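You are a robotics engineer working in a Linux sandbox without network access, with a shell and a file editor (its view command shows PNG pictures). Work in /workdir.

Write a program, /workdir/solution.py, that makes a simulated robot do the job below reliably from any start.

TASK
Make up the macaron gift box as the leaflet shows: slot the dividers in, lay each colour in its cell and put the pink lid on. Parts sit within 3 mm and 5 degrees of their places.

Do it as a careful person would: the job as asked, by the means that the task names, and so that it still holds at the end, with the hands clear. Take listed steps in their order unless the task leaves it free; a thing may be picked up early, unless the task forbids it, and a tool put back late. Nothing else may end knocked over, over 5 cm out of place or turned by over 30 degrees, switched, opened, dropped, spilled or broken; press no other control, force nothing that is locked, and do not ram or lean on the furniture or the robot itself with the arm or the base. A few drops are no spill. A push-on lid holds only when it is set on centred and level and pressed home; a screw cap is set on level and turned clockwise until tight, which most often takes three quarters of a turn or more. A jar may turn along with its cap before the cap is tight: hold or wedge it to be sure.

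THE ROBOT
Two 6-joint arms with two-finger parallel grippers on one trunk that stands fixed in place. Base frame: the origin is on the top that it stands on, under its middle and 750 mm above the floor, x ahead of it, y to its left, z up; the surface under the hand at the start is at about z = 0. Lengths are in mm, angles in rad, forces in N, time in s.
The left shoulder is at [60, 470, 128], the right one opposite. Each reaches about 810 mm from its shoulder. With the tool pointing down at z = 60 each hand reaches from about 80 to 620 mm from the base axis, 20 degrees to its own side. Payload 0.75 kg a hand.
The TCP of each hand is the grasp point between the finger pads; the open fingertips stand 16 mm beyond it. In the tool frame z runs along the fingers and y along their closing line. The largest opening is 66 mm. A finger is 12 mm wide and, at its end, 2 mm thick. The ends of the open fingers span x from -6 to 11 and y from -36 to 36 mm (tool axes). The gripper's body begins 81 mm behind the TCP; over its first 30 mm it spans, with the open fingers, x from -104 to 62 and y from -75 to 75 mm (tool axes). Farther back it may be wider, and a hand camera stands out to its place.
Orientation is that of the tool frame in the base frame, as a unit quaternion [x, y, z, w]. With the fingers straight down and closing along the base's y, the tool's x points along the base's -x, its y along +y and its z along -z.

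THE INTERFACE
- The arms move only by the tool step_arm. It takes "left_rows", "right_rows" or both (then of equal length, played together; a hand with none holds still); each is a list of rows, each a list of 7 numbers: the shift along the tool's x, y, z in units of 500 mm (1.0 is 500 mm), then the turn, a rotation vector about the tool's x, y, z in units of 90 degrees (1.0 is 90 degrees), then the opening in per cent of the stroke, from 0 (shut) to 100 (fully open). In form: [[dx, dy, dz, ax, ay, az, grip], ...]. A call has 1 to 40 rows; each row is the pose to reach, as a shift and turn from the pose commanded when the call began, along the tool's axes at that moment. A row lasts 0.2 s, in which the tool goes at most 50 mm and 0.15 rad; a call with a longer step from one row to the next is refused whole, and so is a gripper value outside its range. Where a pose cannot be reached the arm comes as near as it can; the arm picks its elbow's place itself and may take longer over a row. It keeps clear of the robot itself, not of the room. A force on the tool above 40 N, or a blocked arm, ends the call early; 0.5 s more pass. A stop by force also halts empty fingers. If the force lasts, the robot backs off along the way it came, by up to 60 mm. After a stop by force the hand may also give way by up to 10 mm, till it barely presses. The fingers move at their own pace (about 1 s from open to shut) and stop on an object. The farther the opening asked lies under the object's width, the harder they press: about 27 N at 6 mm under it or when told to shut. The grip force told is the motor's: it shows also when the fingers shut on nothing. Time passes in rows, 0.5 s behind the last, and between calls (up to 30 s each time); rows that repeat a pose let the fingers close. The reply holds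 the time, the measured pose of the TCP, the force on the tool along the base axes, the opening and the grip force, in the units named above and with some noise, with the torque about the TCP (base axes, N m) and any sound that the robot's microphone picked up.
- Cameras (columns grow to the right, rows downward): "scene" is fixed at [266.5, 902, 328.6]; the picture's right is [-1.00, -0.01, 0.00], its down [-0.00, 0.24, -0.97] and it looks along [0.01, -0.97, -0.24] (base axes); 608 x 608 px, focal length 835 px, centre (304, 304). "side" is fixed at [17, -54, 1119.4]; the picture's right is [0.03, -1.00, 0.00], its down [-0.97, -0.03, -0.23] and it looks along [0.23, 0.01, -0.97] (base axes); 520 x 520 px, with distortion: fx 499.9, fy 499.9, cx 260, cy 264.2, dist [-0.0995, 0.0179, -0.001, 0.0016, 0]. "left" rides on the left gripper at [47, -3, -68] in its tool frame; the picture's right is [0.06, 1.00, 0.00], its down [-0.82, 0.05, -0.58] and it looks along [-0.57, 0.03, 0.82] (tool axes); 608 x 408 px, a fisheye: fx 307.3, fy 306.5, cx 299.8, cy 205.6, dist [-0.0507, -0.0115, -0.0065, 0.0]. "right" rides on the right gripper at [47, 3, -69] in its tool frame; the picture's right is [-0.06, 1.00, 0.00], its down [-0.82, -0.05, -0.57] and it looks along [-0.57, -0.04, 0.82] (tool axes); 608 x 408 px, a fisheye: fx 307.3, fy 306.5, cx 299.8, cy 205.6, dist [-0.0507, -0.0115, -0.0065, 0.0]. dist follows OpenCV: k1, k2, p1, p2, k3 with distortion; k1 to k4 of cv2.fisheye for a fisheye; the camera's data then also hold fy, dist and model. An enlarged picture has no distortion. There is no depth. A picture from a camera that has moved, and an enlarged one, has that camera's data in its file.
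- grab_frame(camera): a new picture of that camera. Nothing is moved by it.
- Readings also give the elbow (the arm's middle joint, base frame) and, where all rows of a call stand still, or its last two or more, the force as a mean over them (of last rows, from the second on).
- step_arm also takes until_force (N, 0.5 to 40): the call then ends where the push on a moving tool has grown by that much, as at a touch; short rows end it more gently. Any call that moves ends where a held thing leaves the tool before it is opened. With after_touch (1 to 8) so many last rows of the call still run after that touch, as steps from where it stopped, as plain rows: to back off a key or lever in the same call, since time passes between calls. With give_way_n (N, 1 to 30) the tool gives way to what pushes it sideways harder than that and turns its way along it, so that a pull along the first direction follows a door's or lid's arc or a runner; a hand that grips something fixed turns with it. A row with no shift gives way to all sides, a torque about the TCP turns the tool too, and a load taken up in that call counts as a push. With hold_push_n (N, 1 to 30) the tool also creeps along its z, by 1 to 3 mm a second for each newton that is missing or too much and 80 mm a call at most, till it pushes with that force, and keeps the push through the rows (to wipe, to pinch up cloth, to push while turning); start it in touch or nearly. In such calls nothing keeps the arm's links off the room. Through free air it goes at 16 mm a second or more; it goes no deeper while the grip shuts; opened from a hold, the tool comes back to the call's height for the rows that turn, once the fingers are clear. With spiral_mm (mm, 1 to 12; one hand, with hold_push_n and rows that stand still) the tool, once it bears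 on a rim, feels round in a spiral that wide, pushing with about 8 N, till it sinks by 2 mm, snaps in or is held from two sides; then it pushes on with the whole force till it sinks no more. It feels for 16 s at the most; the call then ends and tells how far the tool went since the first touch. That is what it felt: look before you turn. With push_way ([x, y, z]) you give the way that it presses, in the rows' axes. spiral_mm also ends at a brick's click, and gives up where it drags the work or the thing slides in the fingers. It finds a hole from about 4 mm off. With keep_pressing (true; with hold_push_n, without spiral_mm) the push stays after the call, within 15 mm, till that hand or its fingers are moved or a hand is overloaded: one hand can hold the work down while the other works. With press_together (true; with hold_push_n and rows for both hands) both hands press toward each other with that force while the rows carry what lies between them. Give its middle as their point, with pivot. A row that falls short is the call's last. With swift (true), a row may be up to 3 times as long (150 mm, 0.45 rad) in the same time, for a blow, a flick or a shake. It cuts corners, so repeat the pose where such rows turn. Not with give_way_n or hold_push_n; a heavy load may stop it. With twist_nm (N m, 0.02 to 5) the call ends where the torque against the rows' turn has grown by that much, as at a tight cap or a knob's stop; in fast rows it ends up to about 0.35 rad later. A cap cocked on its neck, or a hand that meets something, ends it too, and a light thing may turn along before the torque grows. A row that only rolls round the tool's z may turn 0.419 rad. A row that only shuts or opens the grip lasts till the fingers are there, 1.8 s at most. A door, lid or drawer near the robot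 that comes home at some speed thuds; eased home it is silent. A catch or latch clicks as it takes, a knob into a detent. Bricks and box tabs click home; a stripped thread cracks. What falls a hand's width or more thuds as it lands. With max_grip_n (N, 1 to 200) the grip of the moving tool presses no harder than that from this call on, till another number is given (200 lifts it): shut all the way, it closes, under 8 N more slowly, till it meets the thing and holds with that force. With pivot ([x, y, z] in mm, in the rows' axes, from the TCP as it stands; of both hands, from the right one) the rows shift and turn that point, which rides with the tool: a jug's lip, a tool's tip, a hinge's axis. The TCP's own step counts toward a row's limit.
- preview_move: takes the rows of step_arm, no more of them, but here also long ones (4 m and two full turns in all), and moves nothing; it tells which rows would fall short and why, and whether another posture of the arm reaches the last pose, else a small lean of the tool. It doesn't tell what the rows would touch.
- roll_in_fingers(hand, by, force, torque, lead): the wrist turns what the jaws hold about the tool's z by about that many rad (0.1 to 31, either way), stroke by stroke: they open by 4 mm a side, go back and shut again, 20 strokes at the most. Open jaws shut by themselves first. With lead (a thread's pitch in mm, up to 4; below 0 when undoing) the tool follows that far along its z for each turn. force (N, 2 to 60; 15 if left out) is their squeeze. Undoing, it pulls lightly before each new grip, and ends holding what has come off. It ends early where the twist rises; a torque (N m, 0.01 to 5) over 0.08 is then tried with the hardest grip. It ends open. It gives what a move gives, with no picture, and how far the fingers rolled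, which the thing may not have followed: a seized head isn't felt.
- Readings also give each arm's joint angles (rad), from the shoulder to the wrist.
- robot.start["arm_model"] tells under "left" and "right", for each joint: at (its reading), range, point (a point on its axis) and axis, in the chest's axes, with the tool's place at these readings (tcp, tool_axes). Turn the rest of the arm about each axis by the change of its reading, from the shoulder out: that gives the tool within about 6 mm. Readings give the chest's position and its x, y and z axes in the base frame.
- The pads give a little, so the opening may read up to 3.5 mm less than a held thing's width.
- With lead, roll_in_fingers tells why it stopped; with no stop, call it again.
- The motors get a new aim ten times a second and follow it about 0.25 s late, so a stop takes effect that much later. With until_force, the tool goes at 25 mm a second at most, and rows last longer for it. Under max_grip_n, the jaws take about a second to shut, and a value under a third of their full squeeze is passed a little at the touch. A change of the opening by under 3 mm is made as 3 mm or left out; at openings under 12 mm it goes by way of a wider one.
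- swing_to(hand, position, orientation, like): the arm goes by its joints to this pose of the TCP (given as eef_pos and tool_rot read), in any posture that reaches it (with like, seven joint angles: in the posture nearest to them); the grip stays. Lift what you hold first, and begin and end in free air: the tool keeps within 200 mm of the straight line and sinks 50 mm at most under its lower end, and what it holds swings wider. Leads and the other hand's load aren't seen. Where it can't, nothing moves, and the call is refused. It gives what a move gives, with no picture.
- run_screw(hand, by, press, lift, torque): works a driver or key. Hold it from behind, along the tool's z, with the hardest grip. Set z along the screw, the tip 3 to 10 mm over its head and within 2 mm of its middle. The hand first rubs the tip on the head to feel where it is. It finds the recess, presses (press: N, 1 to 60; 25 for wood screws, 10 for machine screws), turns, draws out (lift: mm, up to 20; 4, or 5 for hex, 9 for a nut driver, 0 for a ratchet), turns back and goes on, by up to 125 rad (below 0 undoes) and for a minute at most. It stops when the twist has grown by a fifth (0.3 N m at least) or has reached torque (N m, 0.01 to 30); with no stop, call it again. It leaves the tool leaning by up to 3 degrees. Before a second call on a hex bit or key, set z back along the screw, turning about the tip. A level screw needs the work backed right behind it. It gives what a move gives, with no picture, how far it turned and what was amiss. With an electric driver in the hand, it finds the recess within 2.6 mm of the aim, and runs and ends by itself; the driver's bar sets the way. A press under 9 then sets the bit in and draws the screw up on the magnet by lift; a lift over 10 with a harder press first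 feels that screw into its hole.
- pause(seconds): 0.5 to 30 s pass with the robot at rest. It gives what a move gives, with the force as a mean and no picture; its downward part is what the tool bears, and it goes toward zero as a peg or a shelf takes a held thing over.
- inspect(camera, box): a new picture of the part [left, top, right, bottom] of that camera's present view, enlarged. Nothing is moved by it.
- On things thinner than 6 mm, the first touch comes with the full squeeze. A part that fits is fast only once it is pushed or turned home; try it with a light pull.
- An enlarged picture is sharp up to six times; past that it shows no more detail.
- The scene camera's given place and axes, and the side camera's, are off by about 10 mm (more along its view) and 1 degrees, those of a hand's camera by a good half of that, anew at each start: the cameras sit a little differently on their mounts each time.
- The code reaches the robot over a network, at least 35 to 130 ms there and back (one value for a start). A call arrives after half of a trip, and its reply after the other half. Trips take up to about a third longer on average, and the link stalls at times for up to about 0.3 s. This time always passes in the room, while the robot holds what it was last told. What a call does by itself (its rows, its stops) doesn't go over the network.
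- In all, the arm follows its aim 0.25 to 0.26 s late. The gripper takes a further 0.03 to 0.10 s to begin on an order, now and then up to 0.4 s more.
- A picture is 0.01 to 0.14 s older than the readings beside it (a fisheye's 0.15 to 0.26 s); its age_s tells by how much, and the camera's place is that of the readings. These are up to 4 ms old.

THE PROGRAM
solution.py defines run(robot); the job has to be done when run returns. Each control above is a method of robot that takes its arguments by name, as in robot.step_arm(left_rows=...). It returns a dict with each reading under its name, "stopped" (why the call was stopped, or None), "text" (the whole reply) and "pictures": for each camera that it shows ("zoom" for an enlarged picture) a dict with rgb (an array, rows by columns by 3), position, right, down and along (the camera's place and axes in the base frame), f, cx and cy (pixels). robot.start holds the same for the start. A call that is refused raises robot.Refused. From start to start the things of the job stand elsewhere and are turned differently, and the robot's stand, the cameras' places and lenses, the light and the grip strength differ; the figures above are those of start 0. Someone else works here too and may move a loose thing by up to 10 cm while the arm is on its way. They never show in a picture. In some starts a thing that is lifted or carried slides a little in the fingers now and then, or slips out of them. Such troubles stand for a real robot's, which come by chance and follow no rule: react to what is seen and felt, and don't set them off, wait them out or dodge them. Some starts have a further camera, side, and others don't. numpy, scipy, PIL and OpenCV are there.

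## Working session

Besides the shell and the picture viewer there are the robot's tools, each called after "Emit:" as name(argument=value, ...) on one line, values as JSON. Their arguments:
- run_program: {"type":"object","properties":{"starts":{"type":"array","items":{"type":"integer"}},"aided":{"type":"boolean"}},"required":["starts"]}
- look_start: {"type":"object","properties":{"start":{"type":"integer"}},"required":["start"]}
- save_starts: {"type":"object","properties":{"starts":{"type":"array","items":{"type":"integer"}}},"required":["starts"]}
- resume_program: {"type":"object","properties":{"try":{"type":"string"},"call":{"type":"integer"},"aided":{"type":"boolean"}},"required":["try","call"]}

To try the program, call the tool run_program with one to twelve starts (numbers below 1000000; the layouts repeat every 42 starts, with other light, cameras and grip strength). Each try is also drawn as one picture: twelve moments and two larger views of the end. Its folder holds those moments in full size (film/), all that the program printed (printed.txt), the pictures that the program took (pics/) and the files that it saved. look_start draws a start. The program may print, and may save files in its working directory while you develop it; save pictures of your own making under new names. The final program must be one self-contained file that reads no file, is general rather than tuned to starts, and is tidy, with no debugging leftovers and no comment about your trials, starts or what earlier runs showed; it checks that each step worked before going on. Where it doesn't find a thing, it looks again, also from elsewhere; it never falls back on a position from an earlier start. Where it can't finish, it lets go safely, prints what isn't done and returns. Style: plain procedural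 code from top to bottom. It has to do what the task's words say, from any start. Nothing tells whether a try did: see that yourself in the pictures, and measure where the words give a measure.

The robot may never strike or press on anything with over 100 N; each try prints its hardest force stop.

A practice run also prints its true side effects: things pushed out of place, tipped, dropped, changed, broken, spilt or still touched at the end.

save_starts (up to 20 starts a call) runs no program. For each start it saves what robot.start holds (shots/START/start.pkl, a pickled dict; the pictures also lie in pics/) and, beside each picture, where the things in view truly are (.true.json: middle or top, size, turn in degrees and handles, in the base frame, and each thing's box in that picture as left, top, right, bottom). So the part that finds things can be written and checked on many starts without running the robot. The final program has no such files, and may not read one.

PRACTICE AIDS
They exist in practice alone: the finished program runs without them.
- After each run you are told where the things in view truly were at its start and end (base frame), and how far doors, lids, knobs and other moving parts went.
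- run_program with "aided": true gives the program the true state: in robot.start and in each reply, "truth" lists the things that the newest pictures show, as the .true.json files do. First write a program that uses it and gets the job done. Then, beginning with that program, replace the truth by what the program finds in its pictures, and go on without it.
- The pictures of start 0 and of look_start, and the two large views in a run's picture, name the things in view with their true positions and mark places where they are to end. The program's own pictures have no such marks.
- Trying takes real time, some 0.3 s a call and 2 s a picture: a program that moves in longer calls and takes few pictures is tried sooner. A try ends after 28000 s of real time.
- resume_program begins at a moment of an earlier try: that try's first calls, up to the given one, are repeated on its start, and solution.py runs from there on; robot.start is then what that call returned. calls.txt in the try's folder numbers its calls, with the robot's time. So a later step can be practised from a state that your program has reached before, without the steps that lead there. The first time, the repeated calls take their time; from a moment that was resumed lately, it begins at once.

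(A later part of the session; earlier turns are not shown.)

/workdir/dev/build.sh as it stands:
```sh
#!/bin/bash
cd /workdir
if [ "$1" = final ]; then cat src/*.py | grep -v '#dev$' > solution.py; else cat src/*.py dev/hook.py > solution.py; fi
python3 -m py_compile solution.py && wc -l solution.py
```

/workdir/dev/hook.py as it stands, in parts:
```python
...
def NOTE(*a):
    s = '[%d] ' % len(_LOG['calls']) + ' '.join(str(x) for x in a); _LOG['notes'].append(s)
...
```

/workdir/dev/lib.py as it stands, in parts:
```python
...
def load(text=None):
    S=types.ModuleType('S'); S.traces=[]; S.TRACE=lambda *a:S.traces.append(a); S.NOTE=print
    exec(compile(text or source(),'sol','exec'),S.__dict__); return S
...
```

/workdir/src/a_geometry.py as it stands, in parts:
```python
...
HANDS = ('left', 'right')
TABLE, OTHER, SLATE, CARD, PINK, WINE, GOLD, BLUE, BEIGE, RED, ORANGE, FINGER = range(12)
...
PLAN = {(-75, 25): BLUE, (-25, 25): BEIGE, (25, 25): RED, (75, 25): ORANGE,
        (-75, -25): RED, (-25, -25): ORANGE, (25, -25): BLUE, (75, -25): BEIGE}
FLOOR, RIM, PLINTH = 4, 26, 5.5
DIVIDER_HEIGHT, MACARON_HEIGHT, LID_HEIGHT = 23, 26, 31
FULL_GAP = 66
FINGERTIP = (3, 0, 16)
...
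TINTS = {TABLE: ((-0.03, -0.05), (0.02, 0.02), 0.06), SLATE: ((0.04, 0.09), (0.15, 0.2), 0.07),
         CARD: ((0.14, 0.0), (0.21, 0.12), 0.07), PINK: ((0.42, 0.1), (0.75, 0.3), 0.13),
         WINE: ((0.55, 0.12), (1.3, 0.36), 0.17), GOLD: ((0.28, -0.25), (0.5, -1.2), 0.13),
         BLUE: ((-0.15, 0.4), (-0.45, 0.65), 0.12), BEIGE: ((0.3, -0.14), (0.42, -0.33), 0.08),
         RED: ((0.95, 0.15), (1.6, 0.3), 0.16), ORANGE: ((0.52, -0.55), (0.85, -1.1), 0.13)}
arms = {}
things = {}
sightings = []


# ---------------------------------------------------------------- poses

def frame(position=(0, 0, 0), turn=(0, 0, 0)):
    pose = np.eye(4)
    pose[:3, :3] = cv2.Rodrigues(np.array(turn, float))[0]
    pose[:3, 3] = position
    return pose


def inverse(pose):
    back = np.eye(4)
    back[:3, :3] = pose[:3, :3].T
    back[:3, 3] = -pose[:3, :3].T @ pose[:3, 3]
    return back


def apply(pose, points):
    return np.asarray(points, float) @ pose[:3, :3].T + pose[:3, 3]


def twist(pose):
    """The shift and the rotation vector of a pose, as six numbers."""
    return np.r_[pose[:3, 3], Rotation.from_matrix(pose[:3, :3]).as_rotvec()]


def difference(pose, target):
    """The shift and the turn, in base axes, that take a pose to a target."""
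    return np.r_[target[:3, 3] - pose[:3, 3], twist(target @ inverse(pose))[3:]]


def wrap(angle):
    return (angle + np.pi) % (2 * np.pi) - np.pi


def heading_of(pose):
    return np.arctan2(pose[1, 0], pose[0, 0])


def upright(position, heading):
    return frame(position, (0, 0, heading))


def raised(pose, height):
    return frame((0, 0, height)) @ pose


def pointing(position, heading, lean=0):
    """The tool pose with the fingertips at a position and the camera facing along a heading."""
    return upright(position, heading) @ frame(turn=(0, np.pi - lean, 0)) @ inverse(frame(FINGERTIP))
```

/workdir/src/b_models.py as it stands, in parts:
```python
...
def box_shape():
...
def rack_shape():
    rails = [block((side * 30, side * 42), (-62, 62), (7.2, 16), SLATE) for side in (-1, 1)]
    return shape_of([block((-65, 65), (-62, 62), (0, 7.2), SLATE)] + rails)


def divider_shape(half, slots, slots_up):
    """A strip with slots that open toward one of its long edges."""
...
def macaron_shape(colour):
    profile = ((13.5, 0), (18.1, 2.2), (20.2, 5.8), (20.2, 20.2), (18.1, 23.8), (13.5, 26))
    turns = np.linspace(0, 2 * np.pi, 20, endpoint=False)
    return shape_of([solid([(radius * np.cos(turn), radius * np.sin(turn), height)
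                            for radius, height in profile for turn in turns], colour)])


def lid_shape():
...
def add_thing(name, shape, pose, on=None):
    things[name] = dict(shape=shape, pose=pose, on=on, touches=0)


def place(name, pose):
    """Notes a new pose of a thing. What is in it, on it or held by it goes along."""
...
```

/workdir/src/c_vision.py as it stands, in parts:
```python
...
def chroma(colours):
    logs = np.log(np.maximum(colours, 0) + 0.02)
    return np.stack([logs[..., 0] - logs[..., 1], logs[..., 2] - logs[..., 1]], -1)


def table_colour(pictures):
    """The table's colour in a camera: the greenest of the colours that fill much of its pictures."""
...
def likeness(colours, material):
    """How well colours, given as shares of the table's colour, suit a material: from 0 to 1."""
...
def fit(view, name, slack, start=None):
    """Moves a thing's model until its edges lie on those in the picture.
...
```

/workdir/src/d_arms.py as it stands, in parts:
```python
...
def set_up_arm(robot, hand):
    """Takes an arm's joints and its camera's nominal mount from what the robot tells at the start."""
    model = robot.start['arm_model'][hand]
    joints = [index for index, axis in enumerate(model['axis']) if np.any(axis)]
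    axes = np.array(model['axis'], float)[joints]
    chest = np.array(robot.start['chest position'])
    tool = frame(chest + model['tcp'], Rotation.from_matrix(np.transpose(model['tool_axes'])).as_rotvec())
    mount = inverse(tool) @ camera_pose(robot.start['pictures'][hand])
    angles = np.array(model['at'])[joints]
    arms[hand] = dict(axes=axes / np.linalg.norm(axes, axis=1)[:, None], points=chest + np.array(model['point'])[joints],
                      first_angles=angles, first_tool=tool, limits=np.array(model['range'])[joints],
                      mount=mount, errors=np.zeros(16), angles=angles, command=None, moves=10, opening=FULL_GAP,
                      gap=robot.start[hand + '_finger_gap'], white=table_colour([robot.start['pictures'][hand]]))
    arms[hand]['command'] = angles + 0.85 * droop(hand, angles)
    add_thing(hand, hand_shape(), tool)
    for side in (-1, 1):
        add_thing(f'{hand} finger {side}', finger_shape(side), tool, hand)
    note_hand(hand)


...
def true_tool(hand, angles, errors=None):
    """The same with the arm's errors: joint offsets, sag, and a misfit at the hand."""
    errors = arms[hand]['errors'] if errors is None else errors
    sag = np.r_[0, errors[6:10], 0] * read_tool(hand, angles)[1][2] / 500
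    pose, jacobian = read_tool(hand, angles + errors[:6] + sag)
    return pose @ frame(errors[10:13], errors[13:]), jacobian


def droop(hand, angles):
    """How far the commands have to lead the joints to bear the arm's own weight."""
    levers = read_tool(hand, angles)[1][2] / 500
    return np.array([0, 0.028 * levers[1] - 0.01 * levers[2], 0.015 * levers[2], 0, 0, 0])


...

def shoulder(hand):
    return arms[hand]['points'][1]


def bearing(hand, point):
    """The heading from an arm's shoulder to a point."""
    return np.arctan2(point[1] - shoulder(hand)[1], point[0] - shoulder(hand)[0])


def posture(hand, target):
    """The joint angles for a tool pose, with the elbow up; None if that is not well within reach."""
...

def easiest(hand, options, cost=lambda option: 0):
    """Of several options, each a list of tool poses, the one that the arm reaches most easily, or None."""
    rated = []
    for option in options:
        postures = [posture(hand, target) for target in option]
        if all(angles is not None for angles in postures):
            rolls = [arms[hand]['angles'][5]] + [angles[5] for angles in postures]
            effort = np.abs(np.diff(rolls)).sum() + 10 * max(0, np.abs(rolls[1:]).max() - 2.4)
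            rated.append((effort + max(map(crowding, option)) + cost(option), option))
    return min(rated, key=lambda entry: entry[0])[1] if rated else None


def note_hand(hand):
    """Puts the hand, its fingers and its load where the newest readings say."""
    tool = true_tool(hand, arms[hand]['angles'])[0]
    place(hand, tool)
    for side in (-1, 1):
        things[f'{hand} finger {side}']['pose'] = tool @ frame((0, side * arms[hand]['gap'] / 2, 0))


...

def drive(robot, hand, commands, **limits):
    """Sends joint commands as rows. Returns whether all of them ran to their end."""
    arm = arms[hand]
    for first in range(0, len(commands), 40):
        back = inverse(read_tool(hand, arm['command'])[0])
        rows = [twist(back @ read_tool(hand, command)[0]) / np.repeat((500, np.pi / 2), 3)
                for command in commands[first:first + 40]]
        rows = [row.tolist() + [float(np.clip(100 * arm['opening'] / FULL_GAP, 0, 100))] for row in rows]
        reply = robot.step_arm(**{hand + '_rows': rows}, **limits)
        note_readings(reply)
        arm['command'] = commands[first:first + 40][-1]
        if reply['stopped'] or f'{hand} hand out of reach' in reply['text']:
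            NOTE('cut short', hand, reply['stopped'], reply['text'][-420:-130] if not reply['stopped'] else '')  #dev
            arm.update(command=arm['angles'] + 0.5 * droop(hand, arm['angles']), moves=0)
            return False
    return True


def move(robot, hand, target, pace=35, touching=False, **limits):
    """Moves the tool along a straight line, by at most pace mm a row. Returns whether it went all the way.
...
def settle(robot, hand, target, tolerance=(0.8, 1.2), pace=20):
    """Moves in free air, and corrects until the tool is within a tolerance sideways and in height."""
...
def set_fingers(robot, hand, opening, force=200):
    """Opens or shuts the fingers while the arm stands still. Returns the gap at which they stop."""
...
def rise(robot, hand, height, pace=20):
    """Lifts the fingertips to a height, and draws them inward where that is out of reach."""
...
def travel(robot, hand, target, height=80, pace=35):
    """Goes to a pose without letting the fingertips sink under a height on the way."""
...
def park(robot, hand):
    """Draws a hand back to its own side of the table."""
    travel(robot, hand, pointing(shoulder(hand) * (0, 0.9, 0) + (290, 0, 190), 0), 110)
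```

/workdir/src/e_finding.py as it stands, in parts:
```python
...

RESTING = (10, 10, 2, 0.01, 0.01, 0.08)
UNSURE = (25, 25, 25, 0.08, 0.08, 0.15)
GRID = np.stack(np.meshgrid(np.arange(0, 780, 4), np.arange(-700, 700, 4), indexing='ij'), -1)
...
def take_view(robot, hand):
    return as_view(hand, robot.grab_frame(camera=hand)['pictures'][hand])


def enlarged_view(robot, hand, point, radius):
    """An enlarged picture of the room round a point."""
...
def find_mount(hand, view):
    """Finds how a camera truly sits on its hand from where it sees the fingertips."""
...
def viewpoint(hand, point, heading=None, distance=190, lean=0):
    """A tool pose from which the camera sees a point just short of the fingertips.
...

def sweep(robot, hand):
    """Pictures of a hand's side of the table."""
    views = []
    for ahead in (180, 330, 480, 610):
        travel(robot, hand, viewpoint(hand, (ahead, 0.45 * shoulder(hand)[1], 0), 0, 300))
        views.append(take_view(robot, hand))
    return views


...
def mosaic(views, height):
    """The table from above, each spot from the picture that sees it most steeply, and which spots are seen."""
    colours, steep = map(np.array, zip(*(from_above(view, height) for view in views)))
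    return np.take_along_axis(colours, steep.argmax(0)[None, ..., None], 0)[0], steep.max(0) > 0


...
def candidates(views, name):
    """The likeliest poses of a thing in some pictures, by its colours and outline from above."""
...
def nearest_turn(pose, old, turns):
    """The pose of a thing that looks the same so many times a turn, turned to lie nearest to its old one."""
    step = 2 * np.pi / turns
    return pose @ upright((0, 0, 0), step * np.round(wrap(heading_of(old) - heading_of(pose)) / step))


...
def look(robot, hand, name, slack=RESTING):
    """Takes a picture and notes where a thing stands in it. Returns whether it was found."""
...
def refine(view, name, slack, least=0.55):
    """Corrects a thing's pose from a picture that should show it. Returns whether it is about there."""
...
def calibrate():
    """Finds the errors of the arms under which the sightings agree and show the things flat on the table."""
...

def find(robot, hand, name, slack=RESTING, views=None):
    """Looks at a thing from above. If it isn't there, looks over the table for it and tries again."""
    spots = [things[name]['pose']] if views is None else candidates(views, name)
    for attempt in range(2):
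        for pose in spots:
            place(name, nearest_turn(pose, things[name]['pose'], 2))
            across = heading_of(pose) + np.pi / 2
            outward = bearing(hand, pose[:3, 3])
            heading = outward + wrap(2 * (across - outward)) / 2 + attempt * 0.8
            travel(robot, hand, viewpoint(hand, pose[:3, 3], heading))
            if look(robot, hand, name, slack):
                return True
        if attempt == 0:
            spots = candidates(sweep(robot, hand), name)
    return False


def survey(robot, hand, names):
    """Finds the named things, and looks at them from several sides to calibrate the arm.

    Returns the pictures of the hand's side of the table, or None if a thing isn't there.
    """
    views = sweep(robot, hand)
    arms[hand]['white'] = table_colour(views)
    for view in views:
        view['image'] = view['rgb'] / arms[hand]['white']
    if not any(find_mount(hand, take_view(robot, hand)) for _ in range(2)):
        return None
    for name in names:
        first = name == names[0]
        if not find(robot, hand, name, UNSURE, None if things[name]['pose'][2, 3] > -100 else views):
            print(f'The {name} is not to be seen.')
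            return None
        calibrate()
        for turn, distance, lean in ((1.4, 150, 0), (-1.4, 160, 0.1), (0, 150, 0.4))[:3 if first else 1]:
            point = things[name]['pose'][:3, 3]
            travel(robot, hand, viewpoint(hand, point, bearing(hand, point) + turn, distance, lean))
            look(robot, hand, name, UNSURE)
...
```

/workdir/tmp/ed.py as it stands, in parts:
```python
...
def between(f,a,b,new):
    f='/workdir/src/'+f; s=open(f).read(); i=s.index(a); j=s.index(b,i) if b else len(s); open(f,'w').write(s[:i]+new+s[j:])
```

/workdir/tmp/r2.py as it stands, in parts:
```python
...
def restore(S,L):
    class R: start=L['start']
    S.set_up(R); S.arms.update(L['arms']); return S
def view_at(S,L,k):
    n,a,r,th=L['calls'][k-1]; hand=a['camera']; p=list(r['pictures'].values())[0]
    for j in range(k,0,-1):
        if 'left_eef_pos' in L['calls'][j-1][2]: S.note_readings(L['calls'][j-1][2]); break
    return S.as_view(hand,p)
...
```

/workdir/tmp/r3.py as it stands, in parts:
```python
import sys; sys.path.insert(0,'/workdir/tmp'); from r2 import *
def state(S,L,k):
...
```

```bash
cd /workdir && mkdir -p old && cp -r src old/src_016 && cat > tmp/e1.py <<'EOF'
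import sys; sys.path.insert(0,'/workdir/tmp'); from ed import *
sub('a_geometry.py','''sightings = []


''','''sightings = []


def require(condition, trouble):
    """Ends the present attempt at a step unless a condition holds."""
    if not condition:
        raise RuntimeError(trouble)


''')
sub('d_arms.py',"gap=robot.start[hand + '_finger_gap'], white","load=None, gap=robot.start[hand + '_finger_gap'],\n                      white")
sub('d_arms.py','''        if reply['stopped'] or f'{hand} hand out of reach' in reply['text']:
            NOTE('cut short', hand, reply['stopped'], reply['text'][-420:-130] if not reply['stopped'] else '')  #dev
            arm.update(command=arm['angles'] + 0.5 * droop(hand, arm['angles']), moves=0)
            return False
    return True
''','''        cut_short = reply['stopped'] or f'{hand} hand out of reach' in reply['text']
        if cut_short:
            NOTE('cut short', hand, reply['stopped'], reply['text'][-420:-130] if not reply['stopped'] else '')  #dev
            arm.update(command=arm['angles'] + 0.5 * droop(hand, arm['angles']), moves=0)
        check_load(hand, reply)
        if cut_short:
            return False
    return True
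''')
sub('d_arms.py','''def drive(robot''','''def check_load(hand, reply):
    """Ends the attempt if what a hand held has slipped out."""
    name = arms[hand]['load']
    if name and ('left the tool' in (reply['stopped'] or '') or arms[hand]['gap'] < things[name]['width'] / 2):
        arms[hand]['load'] = things[name]['on'] = None
        raise RuntimeError(f'the {name} slipped out of the fingers')


def drive(robot''')
sub('e_finding.py','''def sweep(robot, hand):
    """Pictures of a hand's side of the table."""
    views = []
    for ahead in (180, 330, 480, 610):
        travel(robot, hand, viewpoint(hand, (ahead, 0.45 * shoulder(hand)[1], 0), 0, 300))
''','''def sweep(robot, hand, outward=0.45, stops=(180, 330, 480, 610)):
    """Pictures along the table, on a line so far from its middle toward the hand's shoulder."""
    views = []
    for ahead in stops:
        travel(robot, hand, viewpoint(hand, (ahead, outward * shoulder(hand)[1], 0), 0, 300))
''')
between('e_finding.py','def find(robot',None,'''def find(robot, hand, name, slack=RESTING, views=None):
    """Looks at a thing from above. If it isn't there, looks over the table for it and tries again."""
    spots = [things[name]['pose']] if views is None else candidates(views, name)
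    for turn in (0, 0.8):
        for pose in spots:
            place(name, nearest_turn(pose, things[name]['pose'], 2))
            outward = bearing(hand, pose[:3, 3])
            heading = outward + wrap(2 * (heading_of(pose) - outward) + np.pi) / 2 + turn
            travel(robot, hand, viewpoint(hand, pose[:3, 3], heading))
            if look(robot, hand, name, slack):
                return
        if not turn:
            spots = candidates(sweep(robot, hand) + sweep(robot, hand, 0, (200, 400)), name)
    raise RuntimeError(f'the {name} is not to be seen')


def survey(robot, hand, names):
    """Finds the named things, and looks at them from several sides to calibrate the arm.

    Returns the pictures of the hand's side of the table.
    """
    park(robot, other_hand(hand))
    views = sweep(robot, hand)
    arms[hand]['white'] = table_colour(views)
    for view in views:
        view['image'] = view['rgb'] / arms[hand]['white']
    require(any(find_mount(hand, view) for view in views[::-1]), f'the {hand} fingers are not to be seen')
    for name in names:
        find(robot, hand, name, UNSURE, None if things[name]['pose'][2, 3] > -100 else views)
        calibrate()
        for turn, distance, lean in ((1.4, 150, 0), (-1.4, 160, 0.1), (0, 150, 0.4))[:3 if name == 'box' else 1]:
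            point = things[name]['pose'][:3, 3]
            travel(robot, hand, viewpoint(hand, point, bearing(hand, point) + turn, distance, lean))
            look(robot, hand, name, UNSURE)
        calibrate()
    return views
''')
sub('e_finding.py',"require(any(find_mount(hand, view) for view in views[::-1]),","require(find_mount(hand, views[-1]),")
sub('d_arms.py','''def shoulder(hand):''','''def other_hand(hand):
    return HANDS[1 - HANDS.index(hand)]


def shoulder(hand):''')
sub('d_arms.py','''    travel(robot, hand, pointing(shoulder(hand) * (0, 0.9, 0) + (290, 0, 190), 0), 110)
''','''    target = pointing(shoulder(hand) * (0, 0.9, 0) + (290, 0, 190), 0)
    if np.linalg.norm(difference(things[hand]['pose'], target)[:3]) > 30:
        travel(robot, hand, target, 110)
''')
EOF
python3 tmp/e1.py
cat > src/f_handling.py <<'EOF'


# ---------------------------------------------------------------- taking and setting down

HALF_TURNS = (upright((0, 0, 0), 0), upright((0, 0, 0), np.pi))


def tool_for(name, pose):
    """The tool pose that brings a held thing to a pose."""
    return pose @ inverse(things[name]['pose']) @ things[things[name]['on']]['pose']


def in_box(pose):
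    """A pose in the box's axes, as one in the base frame."""
    return things['box']['pose'] @ pose


def against_box(name):
    """A thing's pose in the box's axes."""
    return inverse(things['box']['pose']) @ things[name]['pose']


def hover(robot, hand, name, grip, sight):
    """Brings the open hand over a grip on a thing, and follows the thing until it is seen right there."""
    arms[hand]['opening'] = FULL_GAP
    for _ in range(3):
        target = things[name]['pose'] @ grip
        require(travel(robot, hand, raised(target, 55), 70), f'the {name} is out of reach')
        require(sight(), f'the {name} is no longer where it was')
        if np.abs(difference(target, things[name]['pose'] @ grip) * (1, 1, 1, 100, 100, 100)).max() < 12:
            return
    raise RuntimeError(f'the {name} does not stay in its place')


def square_up(hand, name, grip):
    """Notes that a held thing sits square between the pads."""
    miss = twist(inverse(things[hand]['pose']) @ things[name]['pose'] @ grip) * (1, 0, 1, 0, 1, 0)
    place(name, things[hand]['pose'] @ frame(miss[:3], miss[3:]) @ inverse(grip))


def take(robot, hand, name, grip, opening, force, widths):
    """Comes down to a grip on a thing and shuts the fingers on it."""
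    thing, target = things[name], things[name]['pose'] @ grip
    arms[hand]['opening'] = opening
    require(move(robot, hand, raised(target, 20), 20), f'the {name} is out of reach')
    move(robot, hand, target, 8, touching=True)
    require(abs(things[hand]['pose'][2, 3] - target[2, 3]) < 5, f'the fingers did not get down to the {name}')
    settle(robot, hand, target, (1.2, 1), 8)
    gap = set_fingers(robot, hand, 0, force)
    NOTE('take', name, gap, twist(inverse(things[hand]['pose']) @ target)[:3])  #dev
    if not widths[0] < gap < widths[1]:
        set_fingers(robot, hand, opening)
        raise RuntimeError(f'the fingers missed the {name}')
    thing.update(on=hand, width=gap, taken_at=target, touches=thing['touches'] + 1)
    arms[hand]['load'] = name
    square_up(hand, name, grip)


def carry(robot, name, pose, pace=5):
    """Moves a held thing to a pose where it may touch something."""
    move(robot, things[name]['on'], tool_for(name, pose), pace, touching=True)
    NOTE('carry', twist(inverse(pose) @ things[name]['pose']) * (1, 1, 1, 57.3, 57.3, 57.3), arms[things[name]['on']]['gap'])  #dev


def lift_off(robot, hand):
    """Lifts the empty fingers clear of the work and opens them."""
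    rise(robot, hand, min(85, apply(things[hand]['pose'], FINGERTIP)[2] + 25), 10)
    arms[hand]['opening'] = FULL_GAP
    rise(robot, hand, 85)


def let_go(robot, name, opening):
    hand = things[name]['on']
    arms[hand]['load'] = things[name]['on'] = None
    set_fingers(robot, hand, opening)
    lift_off(robot, hand)


def bring_over_box(robot, name, pose):
    """Carries a held thing to a pose in the box's axes, and makes sure that the box is still there."""
    hand, before = things[name]['on'], things['box']['pose']
    require(travel(robot, hand, tool_for(name, in_box(pose)), 70, 25), 'the box is out of reach')
    if not look(robot, hand, 'box'):
        find(robot, hand, 'box')
    require(np.abs(difference(before, things['box']['pose']) * (1, 1, 1, 100, 100, 100)).max() < 20, 'the box has moved')


def clearance(tool, other):
    """The room between two hands."""
    low, high = np.array((-135, -78, -200)), np.array((70, 78, -50))
    points = np.stack(np.meshgrid(*np.linspace(low, high, 5).T), -1).reshape(-1, 3)
    points = apply(inverse(other) @ tool, np.r_[points, [(0, 36, 16), (0, -36, 16)]])
    return np.linalg.norm(points - np.clip(points, low, high), axis=1).min()


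def post_watcher(robot, work):
    """Puts the left hand where it sees the box from a corner, clear of the right hand's working pose."""
    box = things['box']['pose']
    options = []
    for corner in (0.6, 0.85, np.pi - 0.85, np.pi - 0.6):
        for turn in HALF_TURNS:
            for distance in (240, 280, 320):
                aim = box @ turn @ upright((0, 0, 0), corner)
                options.append([pointing(apply(aim, (-distance, 0, 90)), heading_of(aim), 0.3)])

    def cost(option):
        return max(0, 50 - clearance(option[0], work)) + np.linalg.norm((option[0] - box)[:3, 3]) / 100

    post = options[easiest('left', options, cost)][0]
    if np.abs(difference(things['left']['pose'], post) * (1, 1, 1, 200, 200, 200)).max() > 20:
        if clearance(things['right']['pose'], post) < 150:
            park(robot, 'right')
        travel(robot, 'left', post, 100)


def watch(robot, name, slack, least=0.55):
    """Lets the left camera measure where a thing is against the box. Returns whether it saw both."""
    view = enlarged_view(robot, 'left', apply(things['box']['pose'], (0, 0, 25)), 130)
    box, share = fit(view, 'box', (12, 12, 12, 0.03, 0.03, 0.04))
    NOTE('watch box', round(share, 2), difference(things['box']['pose'], box) * (1, 1, 1, 57.3, 57.3, 57.3))  #dev
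    if share < 0.55:
        return False
    change = things['box']['pose'] @ inverse(box)
    place('left', change @ things['left']['pose'])
    return refine(dict(view, pose=change @ view['pose']), name, slack, least)


# ---------------------------------------------------------------- the box

def stretch(box, hands):
    """How far some arms have to reach to work in a box that stands at a pose; inf if it is too near the trunk."""
    cells = apply(box, [cell + (0,) for cell in PLAN])
    spots = {'left': cells, 'right': apply(box, [(-50, 0, 0), (50, 0, 0)])}
    if np.linalg.norm(cells[:, :2], axis=1).min() < 125:
        return np.inf
    return max(np.linalg.norm((spots[hand] - shoulder(hand))[:, :2], axis=1).max() + 25 * (hand == 'right')
               for hand in hands)


def free_room(views):
    """For each point of the grid, how far it is from the nearest thing other than the box."""
    colours, seen = mosaic(views, 13)
    within = apply(inverse(things['box']['pose']), np.dstack([GRID, 0 * seen]))
    taken = seen & (likeness(colours, TABLE) < 0.2) & np.any(np.abs(within[..., :2]) > (130, 80), 2)
    taken = cv2.morphologyEx(taken.astype(np.uint8), cv2.MORPH_OPEN, np.ones((3, 3)))
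    return 4 * cv2.distanceTransform(1 - taken, cv2.DIST_L2, 5)


def places_for_box(room):
    """Free places where both arms reach the box, the best first."""
    now = things['box']['pose']
    footprint = [(x, y, 0) for x in np.linspace(-106, 106, 9) for y in np.linspace(-56, 56, 5)]
    rated = []
    for x in range(190, 330, 10):
        for y in range(-60, 100, 10):
            for heading in np.arange(0, np.pi, np.pi / 12):
                pose = nearest_turn(upright((x, y, 0), heading), now, 2)
                free = room[tuple(((apply(pose, footprint)[:, :2] - GRID[0, 0]) / 4).round().astype(int).T)].min()
                reach = stretch(pose, HANDS)
                if free > 10 and reach < 555:
                    way = np.abs(difference(now, pose)) @ (0.01, 0.01, 0, 0, 0, 2)
                    rated.append((max(reach, 535) + max(0, 30 - free) + max(0, 225 - x) / 2 + way, pose))
    return [pose for _, pose in sorted(rated, key=lambda entry: entry[0])]


def plan_box_move(hands, room):
    """One of some hands, its grip on a long wall beside an empty cell, and a better place for the box."""
    now = things['box']['pose']
    grips = [pointing((x, 50.5 * np.sign(y), RIM - 13), heading) for x, y in PLAN for heading in (0, np.pi)
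             if things[macaron_for((x, y))]['on'] != 'box']
    for goal in places_for_box(room)[:20:4]:
        for hand in hands:
            plans = [(hand, grip, goal @ turn) for grip in grips for turn in HALF_TURNS]
            options = [[raised(now @ grip, 55), raised(end @ grip, 55)] for _, grip, end in plans]
            if any(reachable(hand, option) for option in options):
                return plans[easiest(hand, options, lambda option: abs((inverse(now) @ option[0])[0, 3]) / 20)]
    raise RuntimeError('the box cannot be brought within reach')


def bring_box_within_reach(robot, workers):
    """Carries the box by a wall to where both arms reach into it, unless the named ones do already."""
    if arms['left']['load'] != 'box' != arms['right']['load'] and stretch(things['box']['pose'], workers) < 562:
        return
    hands = sorted((hand for hand in HANDS if not arms[hand]['load']),
                   key=lambda hand: np.linalg.norm(things['box']['pose'][:3, 3] - shoulder(hand)))
    park(robot, other_hand(hands[0]))
    hand, grip, goal = plan_box_move(hands, free_room(sweep(robot, hands[0], 0, (180, 300, 420))))
    NOTE('box move', hand, things['box']['pose'][:3, 3], goal[:3, 3], np.degrees(heading_of(goal)).round(), stretch(goal, HANDS))  #dev
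    park(robot, other_hand(hand))
    hover(robot, hand, 'box', grip, lambda: look(robot, hand, 'box'))
    take(robot, hand, 'box', grip, 22, 200, (0.7, 5))
    rise(robot, hand, 55, 10)
    carry(robot, 'box', raised(goal, 42), 20)
    carry(robot, 'box', raised(goal, -1), 8)
    let_go(robot, 'box', 22)
    find(robot, hand, 'box')
    require(stretch(things['box']['pose'], workers) < 562, 'the box is still out of reach')


# ---------------------------------------------------------------- the dividers

SEATS = {'long divider': upright((0, 0, FLOOR), 0), 'short divider 1': upright((0, 0, FLOOR), np.pi / 2),
         'short divider 2': upright((50, 0, FLOOR), np.pi / 2), 'short divider 3': upright((-50, 0, FLOOR), np.pi / 2)}
DIVIDER_GRIP = pointing((-22, 0, DIVIDER_HEIGHT - 11), 0)


def half_length(name):
    return things[name]['shape']['edges'][..., 0].max()


def pitched(name, seat, inboard, height, slope):
    """A divider's pose in the box: its near end so far from the wall and over the rim, its far end higher by slope."""
    half = half_length(name)
    return seat @ frame((inboard - half - 0.5, 0, RIM - FLOOR + height), (0, -slope / (2 * half), 0)) @ frame((half, 0, 0))


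def end_heights(name):
    """How high a divider's two lower corners are over the box's floor."""
    return apply(against_box(name), [(-half_length(name), 0, 0), (half_length(name), 0, 0)])[:, 2] - FLOOR


def see_divider(robot, name):
    holder = things[name]['on'] or 'box'
    return look(robot, 'right', holder) and refine(take_view(robot, 'right'), name, (3, 0.7, 0.5, 0.02, 0.005, 0.01))


def fetch_divider(robot, name, work):
    options = [[raised(things[name]['pose'] @ turn @ DIVIDER_GRIP, 55), work] for turn in HALF_TURNS]
    place(name, things[name]['pose'] @ HALF_TURNS[easiest('right', options)])
    hover(robot, 'right', name, DIVIDER_GRIP, lambda: see_divider(robot, name))
    take(robot, 'right', name, DIVIDER_GRIP, 20, 200, (0.35, 4))
    rise(robot, 'right', 50, 8)


def line_up_divider(robot, name, seat):
    """Holds a divider just over its slot, and measures it there from above and from the side."""
    ready = pitched(name, seat, 2.3, 7, 13)
    for _ in range(3):
        move(robot, 'right', tool_for(name, in_box(ready)), 15)
        square_up('right', name, DIVIDER_GRIP)
        require(refine(take_view(robot, 'right'), 'box', (3, 3, 1, 0.005, 0.005, 0.02)), 'the box has moved')
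        require(watch(robot, name, (5, 0.3, 5, 0.005, 0.08, 0.003)), f'the {name} is not to be seen in the fingers')
        if np.abs(twist(inverse(ready) @ against_box(name)) * (1, 1, 1, 50, 100, 100)).max() < 3:
            return True
    return False


def feed_divider(robot, name, seat):
    """Dips a divider's near end between its ribs and keeps it against the wall while the far end follows.

    The box slides along a little. It is drawn away from its middle, so that it doesn't turn.
    """
    loose, inside = (4, 0.7, 5, 0.01, 0.08, 0.01), RIM - FLOOR - 2.5
    carry(robot, name, in_box(pitched(name, seat, 2.3, -6, 13)))
    if end_heights(name)[0] > inside:
        return False
    outward = apply(seat, (-half_length(name), 0, -FLOOR)) / half_length(name)
    carry(robot, name, in_box(frame(4.5 * outward) @ pitched(name, seat, -0.5, -6, 1)), 1.5)
    for _ in range(2):
        if not (refine(take_view(robot, 'right'), 'box', (4, 4, 1, 0.005, 0.005, 0.02)) and watch(robot, name, loose)):
            return False
        if end_heights(name).max() < inside:
            break
        carry(robot, name, in_box(pitched(name, seat, -1, -6, 0)))
    else:
        return False
    for depth in (1.5, 4):
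        carry(robot, name, raised(in_box(seat), -depth))
        if watch(robot, name, loose, 0.25) and end_heights(name).max() < 2.2:
            return True
    return False


def slot_in(robot, name):
    bring_box_within_reach(robot, HANDS)
    works = [[in_box(pitched(name, SEATS[name] @ turn, 2.3, 30, 13)) @ DIVIDER_GRIP] for turn in HALF_TURNS]
    choice = easiest('right', works)
    seat, work = SEATS[name] @ HALF_TURNS[choice], works[choice][0]
    post_watcher(robot, work)
    if things[name]['on'] != 'right':
        fetch_divider(robot, name, work)
    bring_over_box(robot, name, pitched(name, seat, 48.5 - half_length(name), 45, 13))
    for _ in range(4):
        if line_up_divider(robot, name, seat) and feed_divider(robot, name, seat):
            break
        NOTE('again', end_heights(name))  #dev
        rise(robot, 'right', 55, 8)
    else:
        raise RuntimeError(f'the {name} did not go in')
    let_go(robot, name, 14)
    seen = watch(robot, name, (2, 0.5, 4, 0.01, 0.04, 0.005), 0.25)
    NOTE('left at', seen, end_heights(name))  #dev
    require(end_heights(name).max() < 2.5, f'the {name} stands too high')
    place(name, in_box(seat))
    things[name]['on'] = 'box'
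    look(robot, 'right', 'box')


# ---------------------------------------------------------------- the macarons

MACARON_GRIP = pointing((0, 0, MACARON_HEIGHT - 11.5), 0)
DIAGONALS = np.pi / 4 * np.array((1, 5, 3, 7))
LEVEL = (0.001, 0.001, 0.001)


def macaron_for(cell):
    return f'{COLOUR_NAMES[PLAN[cell]]} macaron {1 + (cell[1] < 0)}'


def off_centre(cell):
    """How far a cell's macaron is from its place there."""
    return against_box(macaron_for(cell))[:3, 3] - (cell + (FLOOR,))


def spot_macaron(name, views):
    """Looks in some pictures for a macaron of the right colour other than its twin. Returns whether there is one."""
    twin = things[name[:-1] + '21'[name.endswith('2')]]
    for pose in candidates(views, name):
        if np.linalg.norm(pose[:2, 3] - twin['pose'][:2, 3]) > 25 and np.linalg.norm(pose[:3, 3] - shoulder('left')) < 600:
            view = min(views, key=lambda view: np.linalg.norm(apply(view['pose'], (0, -60, 270)) - pose[:3, 3]))
            found, share = fit(view, name, (8, 8, 1) + LEVEL, upright(pose[:3, 3], heading_of(things[name]['pose'])))
            NOTE('spot', name, pose[:3, 3], round(share, 2))  #dev
            if share > 0.5:
                place(name, found)
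                return True
    return False


def see_macaron(robot, name):
    view = take_view(robot, 'left')
    return refine(view, name, (8, 8, 2) + LEVEL, 0.6) or spot_macaron(name, [view])


def fetch_macaron(robot, name, work):
    if things[name]['pose'][2, 3] < -100 or abs(things[name]['pose'][2, 3] - FLOOR) > 8:
        require(spot_macaron(name, sweep(robot, 'left') + sweep(robot, 'left', 0, (200, 400))), f'the {name} is not to be seen')
    poses = [upright(things[name]['pose'][:3, 3], heading) for heading in np.arange(24) * np.pi / 12]
    place(name, poses[easiest('left', [[raised(pose @ MACARON_GRIP, 55), work] for pose in poses])])
    try:
        hover(robot, 'left', name, MACARON_GRIP, lambda: see_macaron(robot, name))
    except RuntimeError:
        place(name, UNSEEN)
        raise
    take(robot, 'left', name, MACARON_GRIP, 56, 3, (36, 43))
    rise(robot, 'left', 62, 10)


def measure_macaron(robot, name, slack):
    """Measures a macaron and the box in one picture."""
    view = take_view(robot, 'left')
    require(refine(view, 'box', (4, 4, 2, 0.005, 0.005, 0.02)), 'the box has moved')
    require(refine(view, name, slack + LEVEL), f'the {name} is not where it should be')


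def lower_macaron(robot, name, cell, seat):
    """Lowers a macaron into its cell, with the fingers in two of the corners."""
    bring_over_box(robot, name, raised(seat, 75))
    move(robot, 'left', tool_for(name, raised(in_box(seat), 33)), 15)
    measure_macaron(robot, name, (5, 0.5, 5))
    carry(robot, name, raised(in_box(seat), 12))
    for _ in range(3):
        settle(robot, 'left', tool_for(name, raised(in_box(seat), 1.5)), (0.8, 1.2), 5)
        measure_macaron(robot, name, (2, 0.5, 2))
        NOTE('release', off_centre(cell))  #dev
        if np.linalg.norm(off_centre(cell)[:2]) < 1.2 and off_centre(cell)[2] < 3.5:
            break
    require(off_centre(cell)[2] < 6, f'the {name} did not go into its cell')
    let_go(robot, name, 44)
    place(name, in_box(seat))


def centre_macaron(robot, cell):
    """Shuts the fingers loosely on a macaron along a diagonal of its cell, which slides it to the middle."""
    headings = DIAGONALS[2:] if np.prod(off_centre(cell)[:2]) > 0 else DIAGONALS[:2]
    grips = [pointing(cell + (RIM - 1.5,), heading) for heading in headings]
    grip = grips[easiest('left', [[raised(in_box(grip), 20)] for grip in grips])]
    arms['left']['opening'] = 50
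    travel(robot, 'left', raised(in_box(grip), 15))
    for _ in range(2):
        measure_macaron(robot, macaron_for(cell), (3, 3, 0.3))
        settle(robot, 'left', in_box(grip), (0.7, 1.2), 5)
    set_fingers(robot, 'left', 40.5, 3)
    set_fingers(robot, 'left', 46)
    lift_off(robot, 'left')


def lay_macaron(robot, cell):
    name = macaron_for(cell)
    if things[name]['on'] != 'box':
        bring_box_within_reach(robot, ['left'])
        park(robot, 'right')
        seats = [upright(cell + (FLOOR,), heading) for heading in DIAGONALS]
        works = [[raised(in_box(seat) @ MACARON_GRIP, 60)] for seat in seats]
        choice = easiest('left', works)
        if things[name]['on'] != 'left':
            fetch_macaron(robot, name, works[choice][0])
        lower_macaron(robot, name, cell, seats[choice])
        things[name]['on'] = 'box'
    else:
        find(robot, 'left', 'box')
    for _ in range(4):
        measure_macaron(robot, name, (3, 3, 0.3))
        NOTE('lies', cell, off_centre(cell))  #dev
        if np.linalg.norm(off_centre(cell)) < 1.8:
            return
        centre_macaron(robot, cell)
    raise RuntimeError(f'the {name} is not in the middle of its cell')


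# ---------------------------------------------------------------- the lid

LID_GRIP = pointing((0, 0, LID_HEIGHT + 3.5), np.pi / 2)
LID_SLACK = (5, 5, 5, 0.04, 0.04, 0.04)


def lid_offsets(seat):
    """How far the lid's lower corners are from their places: the most sideways, and the most in height."""
    corners = np.array([(x, y, 0) for x in (-105, 105) for y in (-55, 55)])
    misses = apply(inverse(seat) @ against_box('lid'), corners) - corners
    return np.abs(misses[:, :2]).max(), misses[:, 2].max()


def put_lid_on(robot):
    seats = [frame((0, 0, PLINTH)) @ turn for turn in HALF_TURNS]
    works = [[raised(in_box(seat) @ LID_GRIP, 45)] for seat in seats]
    choice = easiest('right', works)
    seat, work = seats[choice], works[choice][0]
    post_watcher(robot, work)
    if things['lid']['on'] != 'right':
        find(robot, 'right', 'lid')
        options = [[raised(things['lid']['pose'] @ turn @ LID_GRIP, 55), work] for turn in HALF_TURNS]
        place('lid', things['lid']['pose'] @ HALF_TURNS[easiest('right', options)])
        hover(robot, 'right', 'lid', LID_GRIP, lambda: look(robot, 'right', 'lid'))
        take(robot, 'right', 'lid', LID_GRIP, 40, 200, (8, 25))
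        rise(robot, 'right', 85, 10)
    move(robot, 'right', tool_for('lid', raised(in_box(seat), 42)), 25)
    for _ in range(4):
        require(watch(robot, 'lid', LID_SLACK), 'the lid and the box are not both to be seen')
        NOTE('lid', lid_offsets(seat))  #dev
        if lid_offsets(seat)[0] < 1.6 and lid_offsets(seat)[1] < 34:
            break
        settle(robot, 'right', tool_for('lid', raised(in_box(seat), 29)), pace=10)
    for height in (12, -2, -10, 0):
        carry(robot, 'lid', raised(in_box(seat), height))
        watch(robot, 'lid', LID_SLACK)
        NOTE('lid', lid_offsets(seat))  #dev
        require(lid_offsets(seat)[1] < max(height, 0) + 6, 'the lid caught on the rim')
    let_go(robot, 'lid', 34)
    require(watch(robot, 'lid', LID_SLACK), 'the lid is not to be seen on the box')
    NOTE('lid', lid_offsets(seat))  #dev
    require(max(lid_offsets(seat)) < 2.5, 'the lid does not sit on the box')
EOF
cat > src/z_run.py <<'EOF'


# ---------------------------------------------------------------- the job

def set_up(robot):
    """Starts afresh, with the things that are yet to be found far under the table."""
    for store in (arms, things, sightings):
        store.clear()
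    for hand in HANDS:
        set_up_arm(robot, hand)
    add_thing('box', box_shape(), UNSEEN)
    add_thing('lid', lid_shape(), UNSEEN)
    add_thing('rack', rack_shape(), UNSEEN)
    for row, name in enumerate(SEATS):
        shape = divider_shape(48.5, [0], False) if row else divider_shape(98.5, [-50, 0, 50], True)
        add_thing(name, shape, UNSEEN @ frame((0, 48 - 32 * row, 8)), 'rack')
    for cell, colour in PLAN.items():
        add_thing(macaron_for(cell), macaron_shape(colour), UNSEEN)


def look_round(robot):
    survey(robot, 'right', ['box', 'rack', 'lid'])
    views = survey(robot, 'left', ['box'])
    views = [dict(view, pose=true_tool('left', view['angles'])[0] @ arms['left']['mount']) for view in views]
    for cell in PLAN:
        spot_macaron(macaron_for(cell), views)


def withdraw(robot):
    """Lifts both hands off the work and draws them back."""
    for hand in sorted(HANDS, key=lambda hand: things[hand]['pose'][2, 3]):
        if not arms[hand]['load']:
            lift_off(robot, hand)
        park(robot, hand)


def attempt(robot, step, arguments):
    """Does a step, and begins it anew where something goes wrong. Returns whether it is done."""
    for number in range(6):
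        try:
            if number:
                withdraw(robot)
            step(robot, *arguments)
            return True
        except (RuntimeError, robot.Refused) as trouble:
            print(f'Trouble: {trouble}.')
            NOTE('TROUBLE', trouble)  #dev
            if 'slipped' in str(trouble) and 'divider' in str(trouble): return DEV_LOOK(robot)  #dev
    return False


def run(robot):
    set_up(robot)
    steps = [('finding the things', look_round, ())]
    steps += [(f'the {name}', slot_in, (name,)) for name in SEATS]
    steps += [(f'the {macaron_for(cell)}', lay_macaron, (cell,)) for cell in PLAN]
    steps += [('the lid', put_lid_on, ())]
    while steps and attempt(robot, *steps[0][1:]):
        steps.pop(0)
    withdraw(robot)
    print('Not done: ' + ', '.join(step[0] for step in steps) + '.' if steps else 'The gift box is made up.')
EOF
cat > tmp/e1.py <<'EOF'
import sys; sys.path.insert(0,'/workdir/tmp'); from ed import *
sub('a_geometry.py',"FLOOR, RIM, PLINTH =","COLOUR_NAMES = {BLUE: 'blue', BEIGE: 'beige', RED: 'red', ORANGE: 'orange'}\nFLOOR, RIM, PLINTH =")
sub('e_finding.py',"RESTING = (","UNSEEN = frame((0, 0, -1000))\nRESTING = (")
between('d_arms.py','def easiest','def note_hand','''def reachable(hand, targets):
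    return all(posture(hand, target) is not None for target in targets)


def easiest(hand, options, cost=lambda option: 0):
    """Of several options, each a list of tool poses, the index of the one that the arm reaches most easily."""
    rated = []
    for index, option in enumerate(options):
        postures = [posture(hand, target) for target in option]
        if all(angles is not None for angles in postures):
            rolls = [arms[hand]['angles'][5]] + [angles[5] for angles in postures]
            effort = np.abs(np.diff(rolls)).sum() + 10 * max(0, np.abs(rolls[1:]).max() - 2.4)
            rated.append((effort + max(map(crowding, option)) + cost(option), index))
    require(rated, f'the {hand} hand does not reach its work')
    return min(rated)[1]


''')
EOF
python3 tmp/e1.py; cat >> dev/hook.py <<'EOF'
def DEV_LOOK(robot):
    for c in ('right', 'scene'): robot.grab_frame(camera=c)
    return False
EOF
dev/build.sh; cat > tmp/t1.py <<'EOF'
import sys; sys.path.insert(0,'/workdir/tmp'); from r3 import *
for run in ('016_start0','016_start1','011_start5','011_start7'):
    L=log(run); S=restore(load(),L)
    ks=[i+1 for i,(n,a,r,_) in enumerate(L['calls']) if a.get('camera')=='left'][:4]
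    views=[view_at(S,L,k) for k in ks]; t=time.time()
    for c in S.PLAN: S.spot_macaron(S.macaron_for(c),views)
    print(time.time()-t)
EOF
python3 tmp/t1.py
```

```text
1476 solution.py
spot blue macaron 1 [196. 312.   4.] 0.82
spot beige macaron 1 [256. 176.   4.] 0.97
spot red macaron 1 [292. 272.   4.] 1.0
spot orange macaron 1 [224. 244.   4.] 0.97
spot red macaron 2 [360. 300.   4.] 0.96
spot orange macaron 2 [388. 232.   4.] 1.0
spot blue macaron 2 [320. 204.   4.] 0.85
spot beige macaron 2 [264. 340.   4.] 1.0
1.8338799476623535
spot blue macaron 1 [232. 324.   4.] 0.93
spot beige macaron 1 [220. 180.   4.] 1.0
spot red macaron 1 [296. 244.   4.] 0.96
spot orange macaron 1 [368. 164.   4.] 0.96
spot red macaron 2 [372. 236.   4.] 0.88
spot orange macaron 2 [228. 252.   4.] 1.0
spot blue macaron 2 [292. 172.   4.] 1.0
spot beige macaron 2 [304. 316.   4.] 0.96
1.871199131011963
spot blue macaron 1 [372. 232.   4.] 0.45
spot blue macaron 1 [240. 328.   4.] 0.69
spot beige macaron 1 [304. 200.   4.] 1.0
spot red macaron 1 [340. 300.   4.] 0.94
spot orange macaron 1 [440. 264.   4.] 1.0
spot red macaron 2 [408. 328.   4.] 1.0
spot orange macaron 2 [272. 264.   4.] 1.0
spot blue macaron 2 [372. 232.   4.] 0.45
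spot beige macaron 2 [308. 368.   4.] 0.97
1.7907726764678955
spot blue macaron 1 [408.  84.   4.] 0.97
spot beige macaron 1 [388. 232.   4.] 1.0
spot red macaron 1 [404. 156.   4.] 1.0
spot orange macaron 1 [484.  96.   4.] 1.0
spot red macaron 2 [476. 164.   4.] 0.97
spot orange macaron 2 [328. 148.   4.] 1.0
spot blue macaron 2 [312. 220.   4.] 0.96
spot beige macaron 2 [336.  76.   4.] 0.73
1.8550901412963867
```

```bash
cd /workdir && cat > tmp/t1.py <<'EOF'
import sys; sys.path.insert(0,'/workdir/tmp'); from r3 import *
import json,collections
S=load(); D=collections.defaultdict(list)
for s in range(32):
    st=pickle.load(open(f'shots/{s}/start.pkl','rb'))
    for cam in ('left','right'):
        p=st['pictures'][cam]; t=json.load(open(f'shots/{s}/pics/000_{cam}.true.json')); w=S.table_colour([p]); im=cv2.GaussianBlur(p['rgb'].astype(np.float32),(0,0),1)/w
        for x in t['things']:
            if 'macaron' in x['name']:
                l,tp,r,b=x['box']
                if r-l<24 or b-tp<24 or min(r-l,b-tp)<.75*max(r-l,b-tp): continue
                cx,cy=(l+r)//2,(tp+b)//2
                if np.hypot(cx-304,cy-204)>280: continue
                c=np.median(im[cy-3:cy+4,cx-3:cx+4].reshape(-1,3),0)
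                if c[1]+.3*c[0]>.3 or 'black' in x['name']: D[x['name']].append(np.r_[S.chroma(c),c[1]+.3*c[0],s])
img=np.full((900,900,3),255,np.uint8); P=lambda c:(int(300+c[0]*280),int(330-c[1]*280))
for m,(a,b,tol) in S.TINTS.items(): cv2.line(img,P(a),P(b),(220,220,220),int(2*tol*280))
for m,(a,b,tol) in S.TINTS.items(): cv2.line(img,P(a),P(b),(0,0,0),1)
for n,v in D.items():
    v=np.array(v); print(n,len(v),np.percentile(v[:,:3],(3,50,97),axis=0).T.round(2).tolist())
    col=dict(red=(0,0,255),blue=(255,0,0),orange=(0,140,255),beige=(0,160,0),black=(0,0,0))[n.split()[0]]
    for c in v: cv2.circle(img,P(c),2,col,-1)
cv2.imwrite('tmp/a.png',img)
EOF
python3 tmp/t1.py
```

```text
Traceback (most recent call last):
  File "/workdir/tmp/t1.py", line 10, in <module>
    l,tp,r,b=x['box']
             ~^^^^^^^
KeyError: 'box'
```

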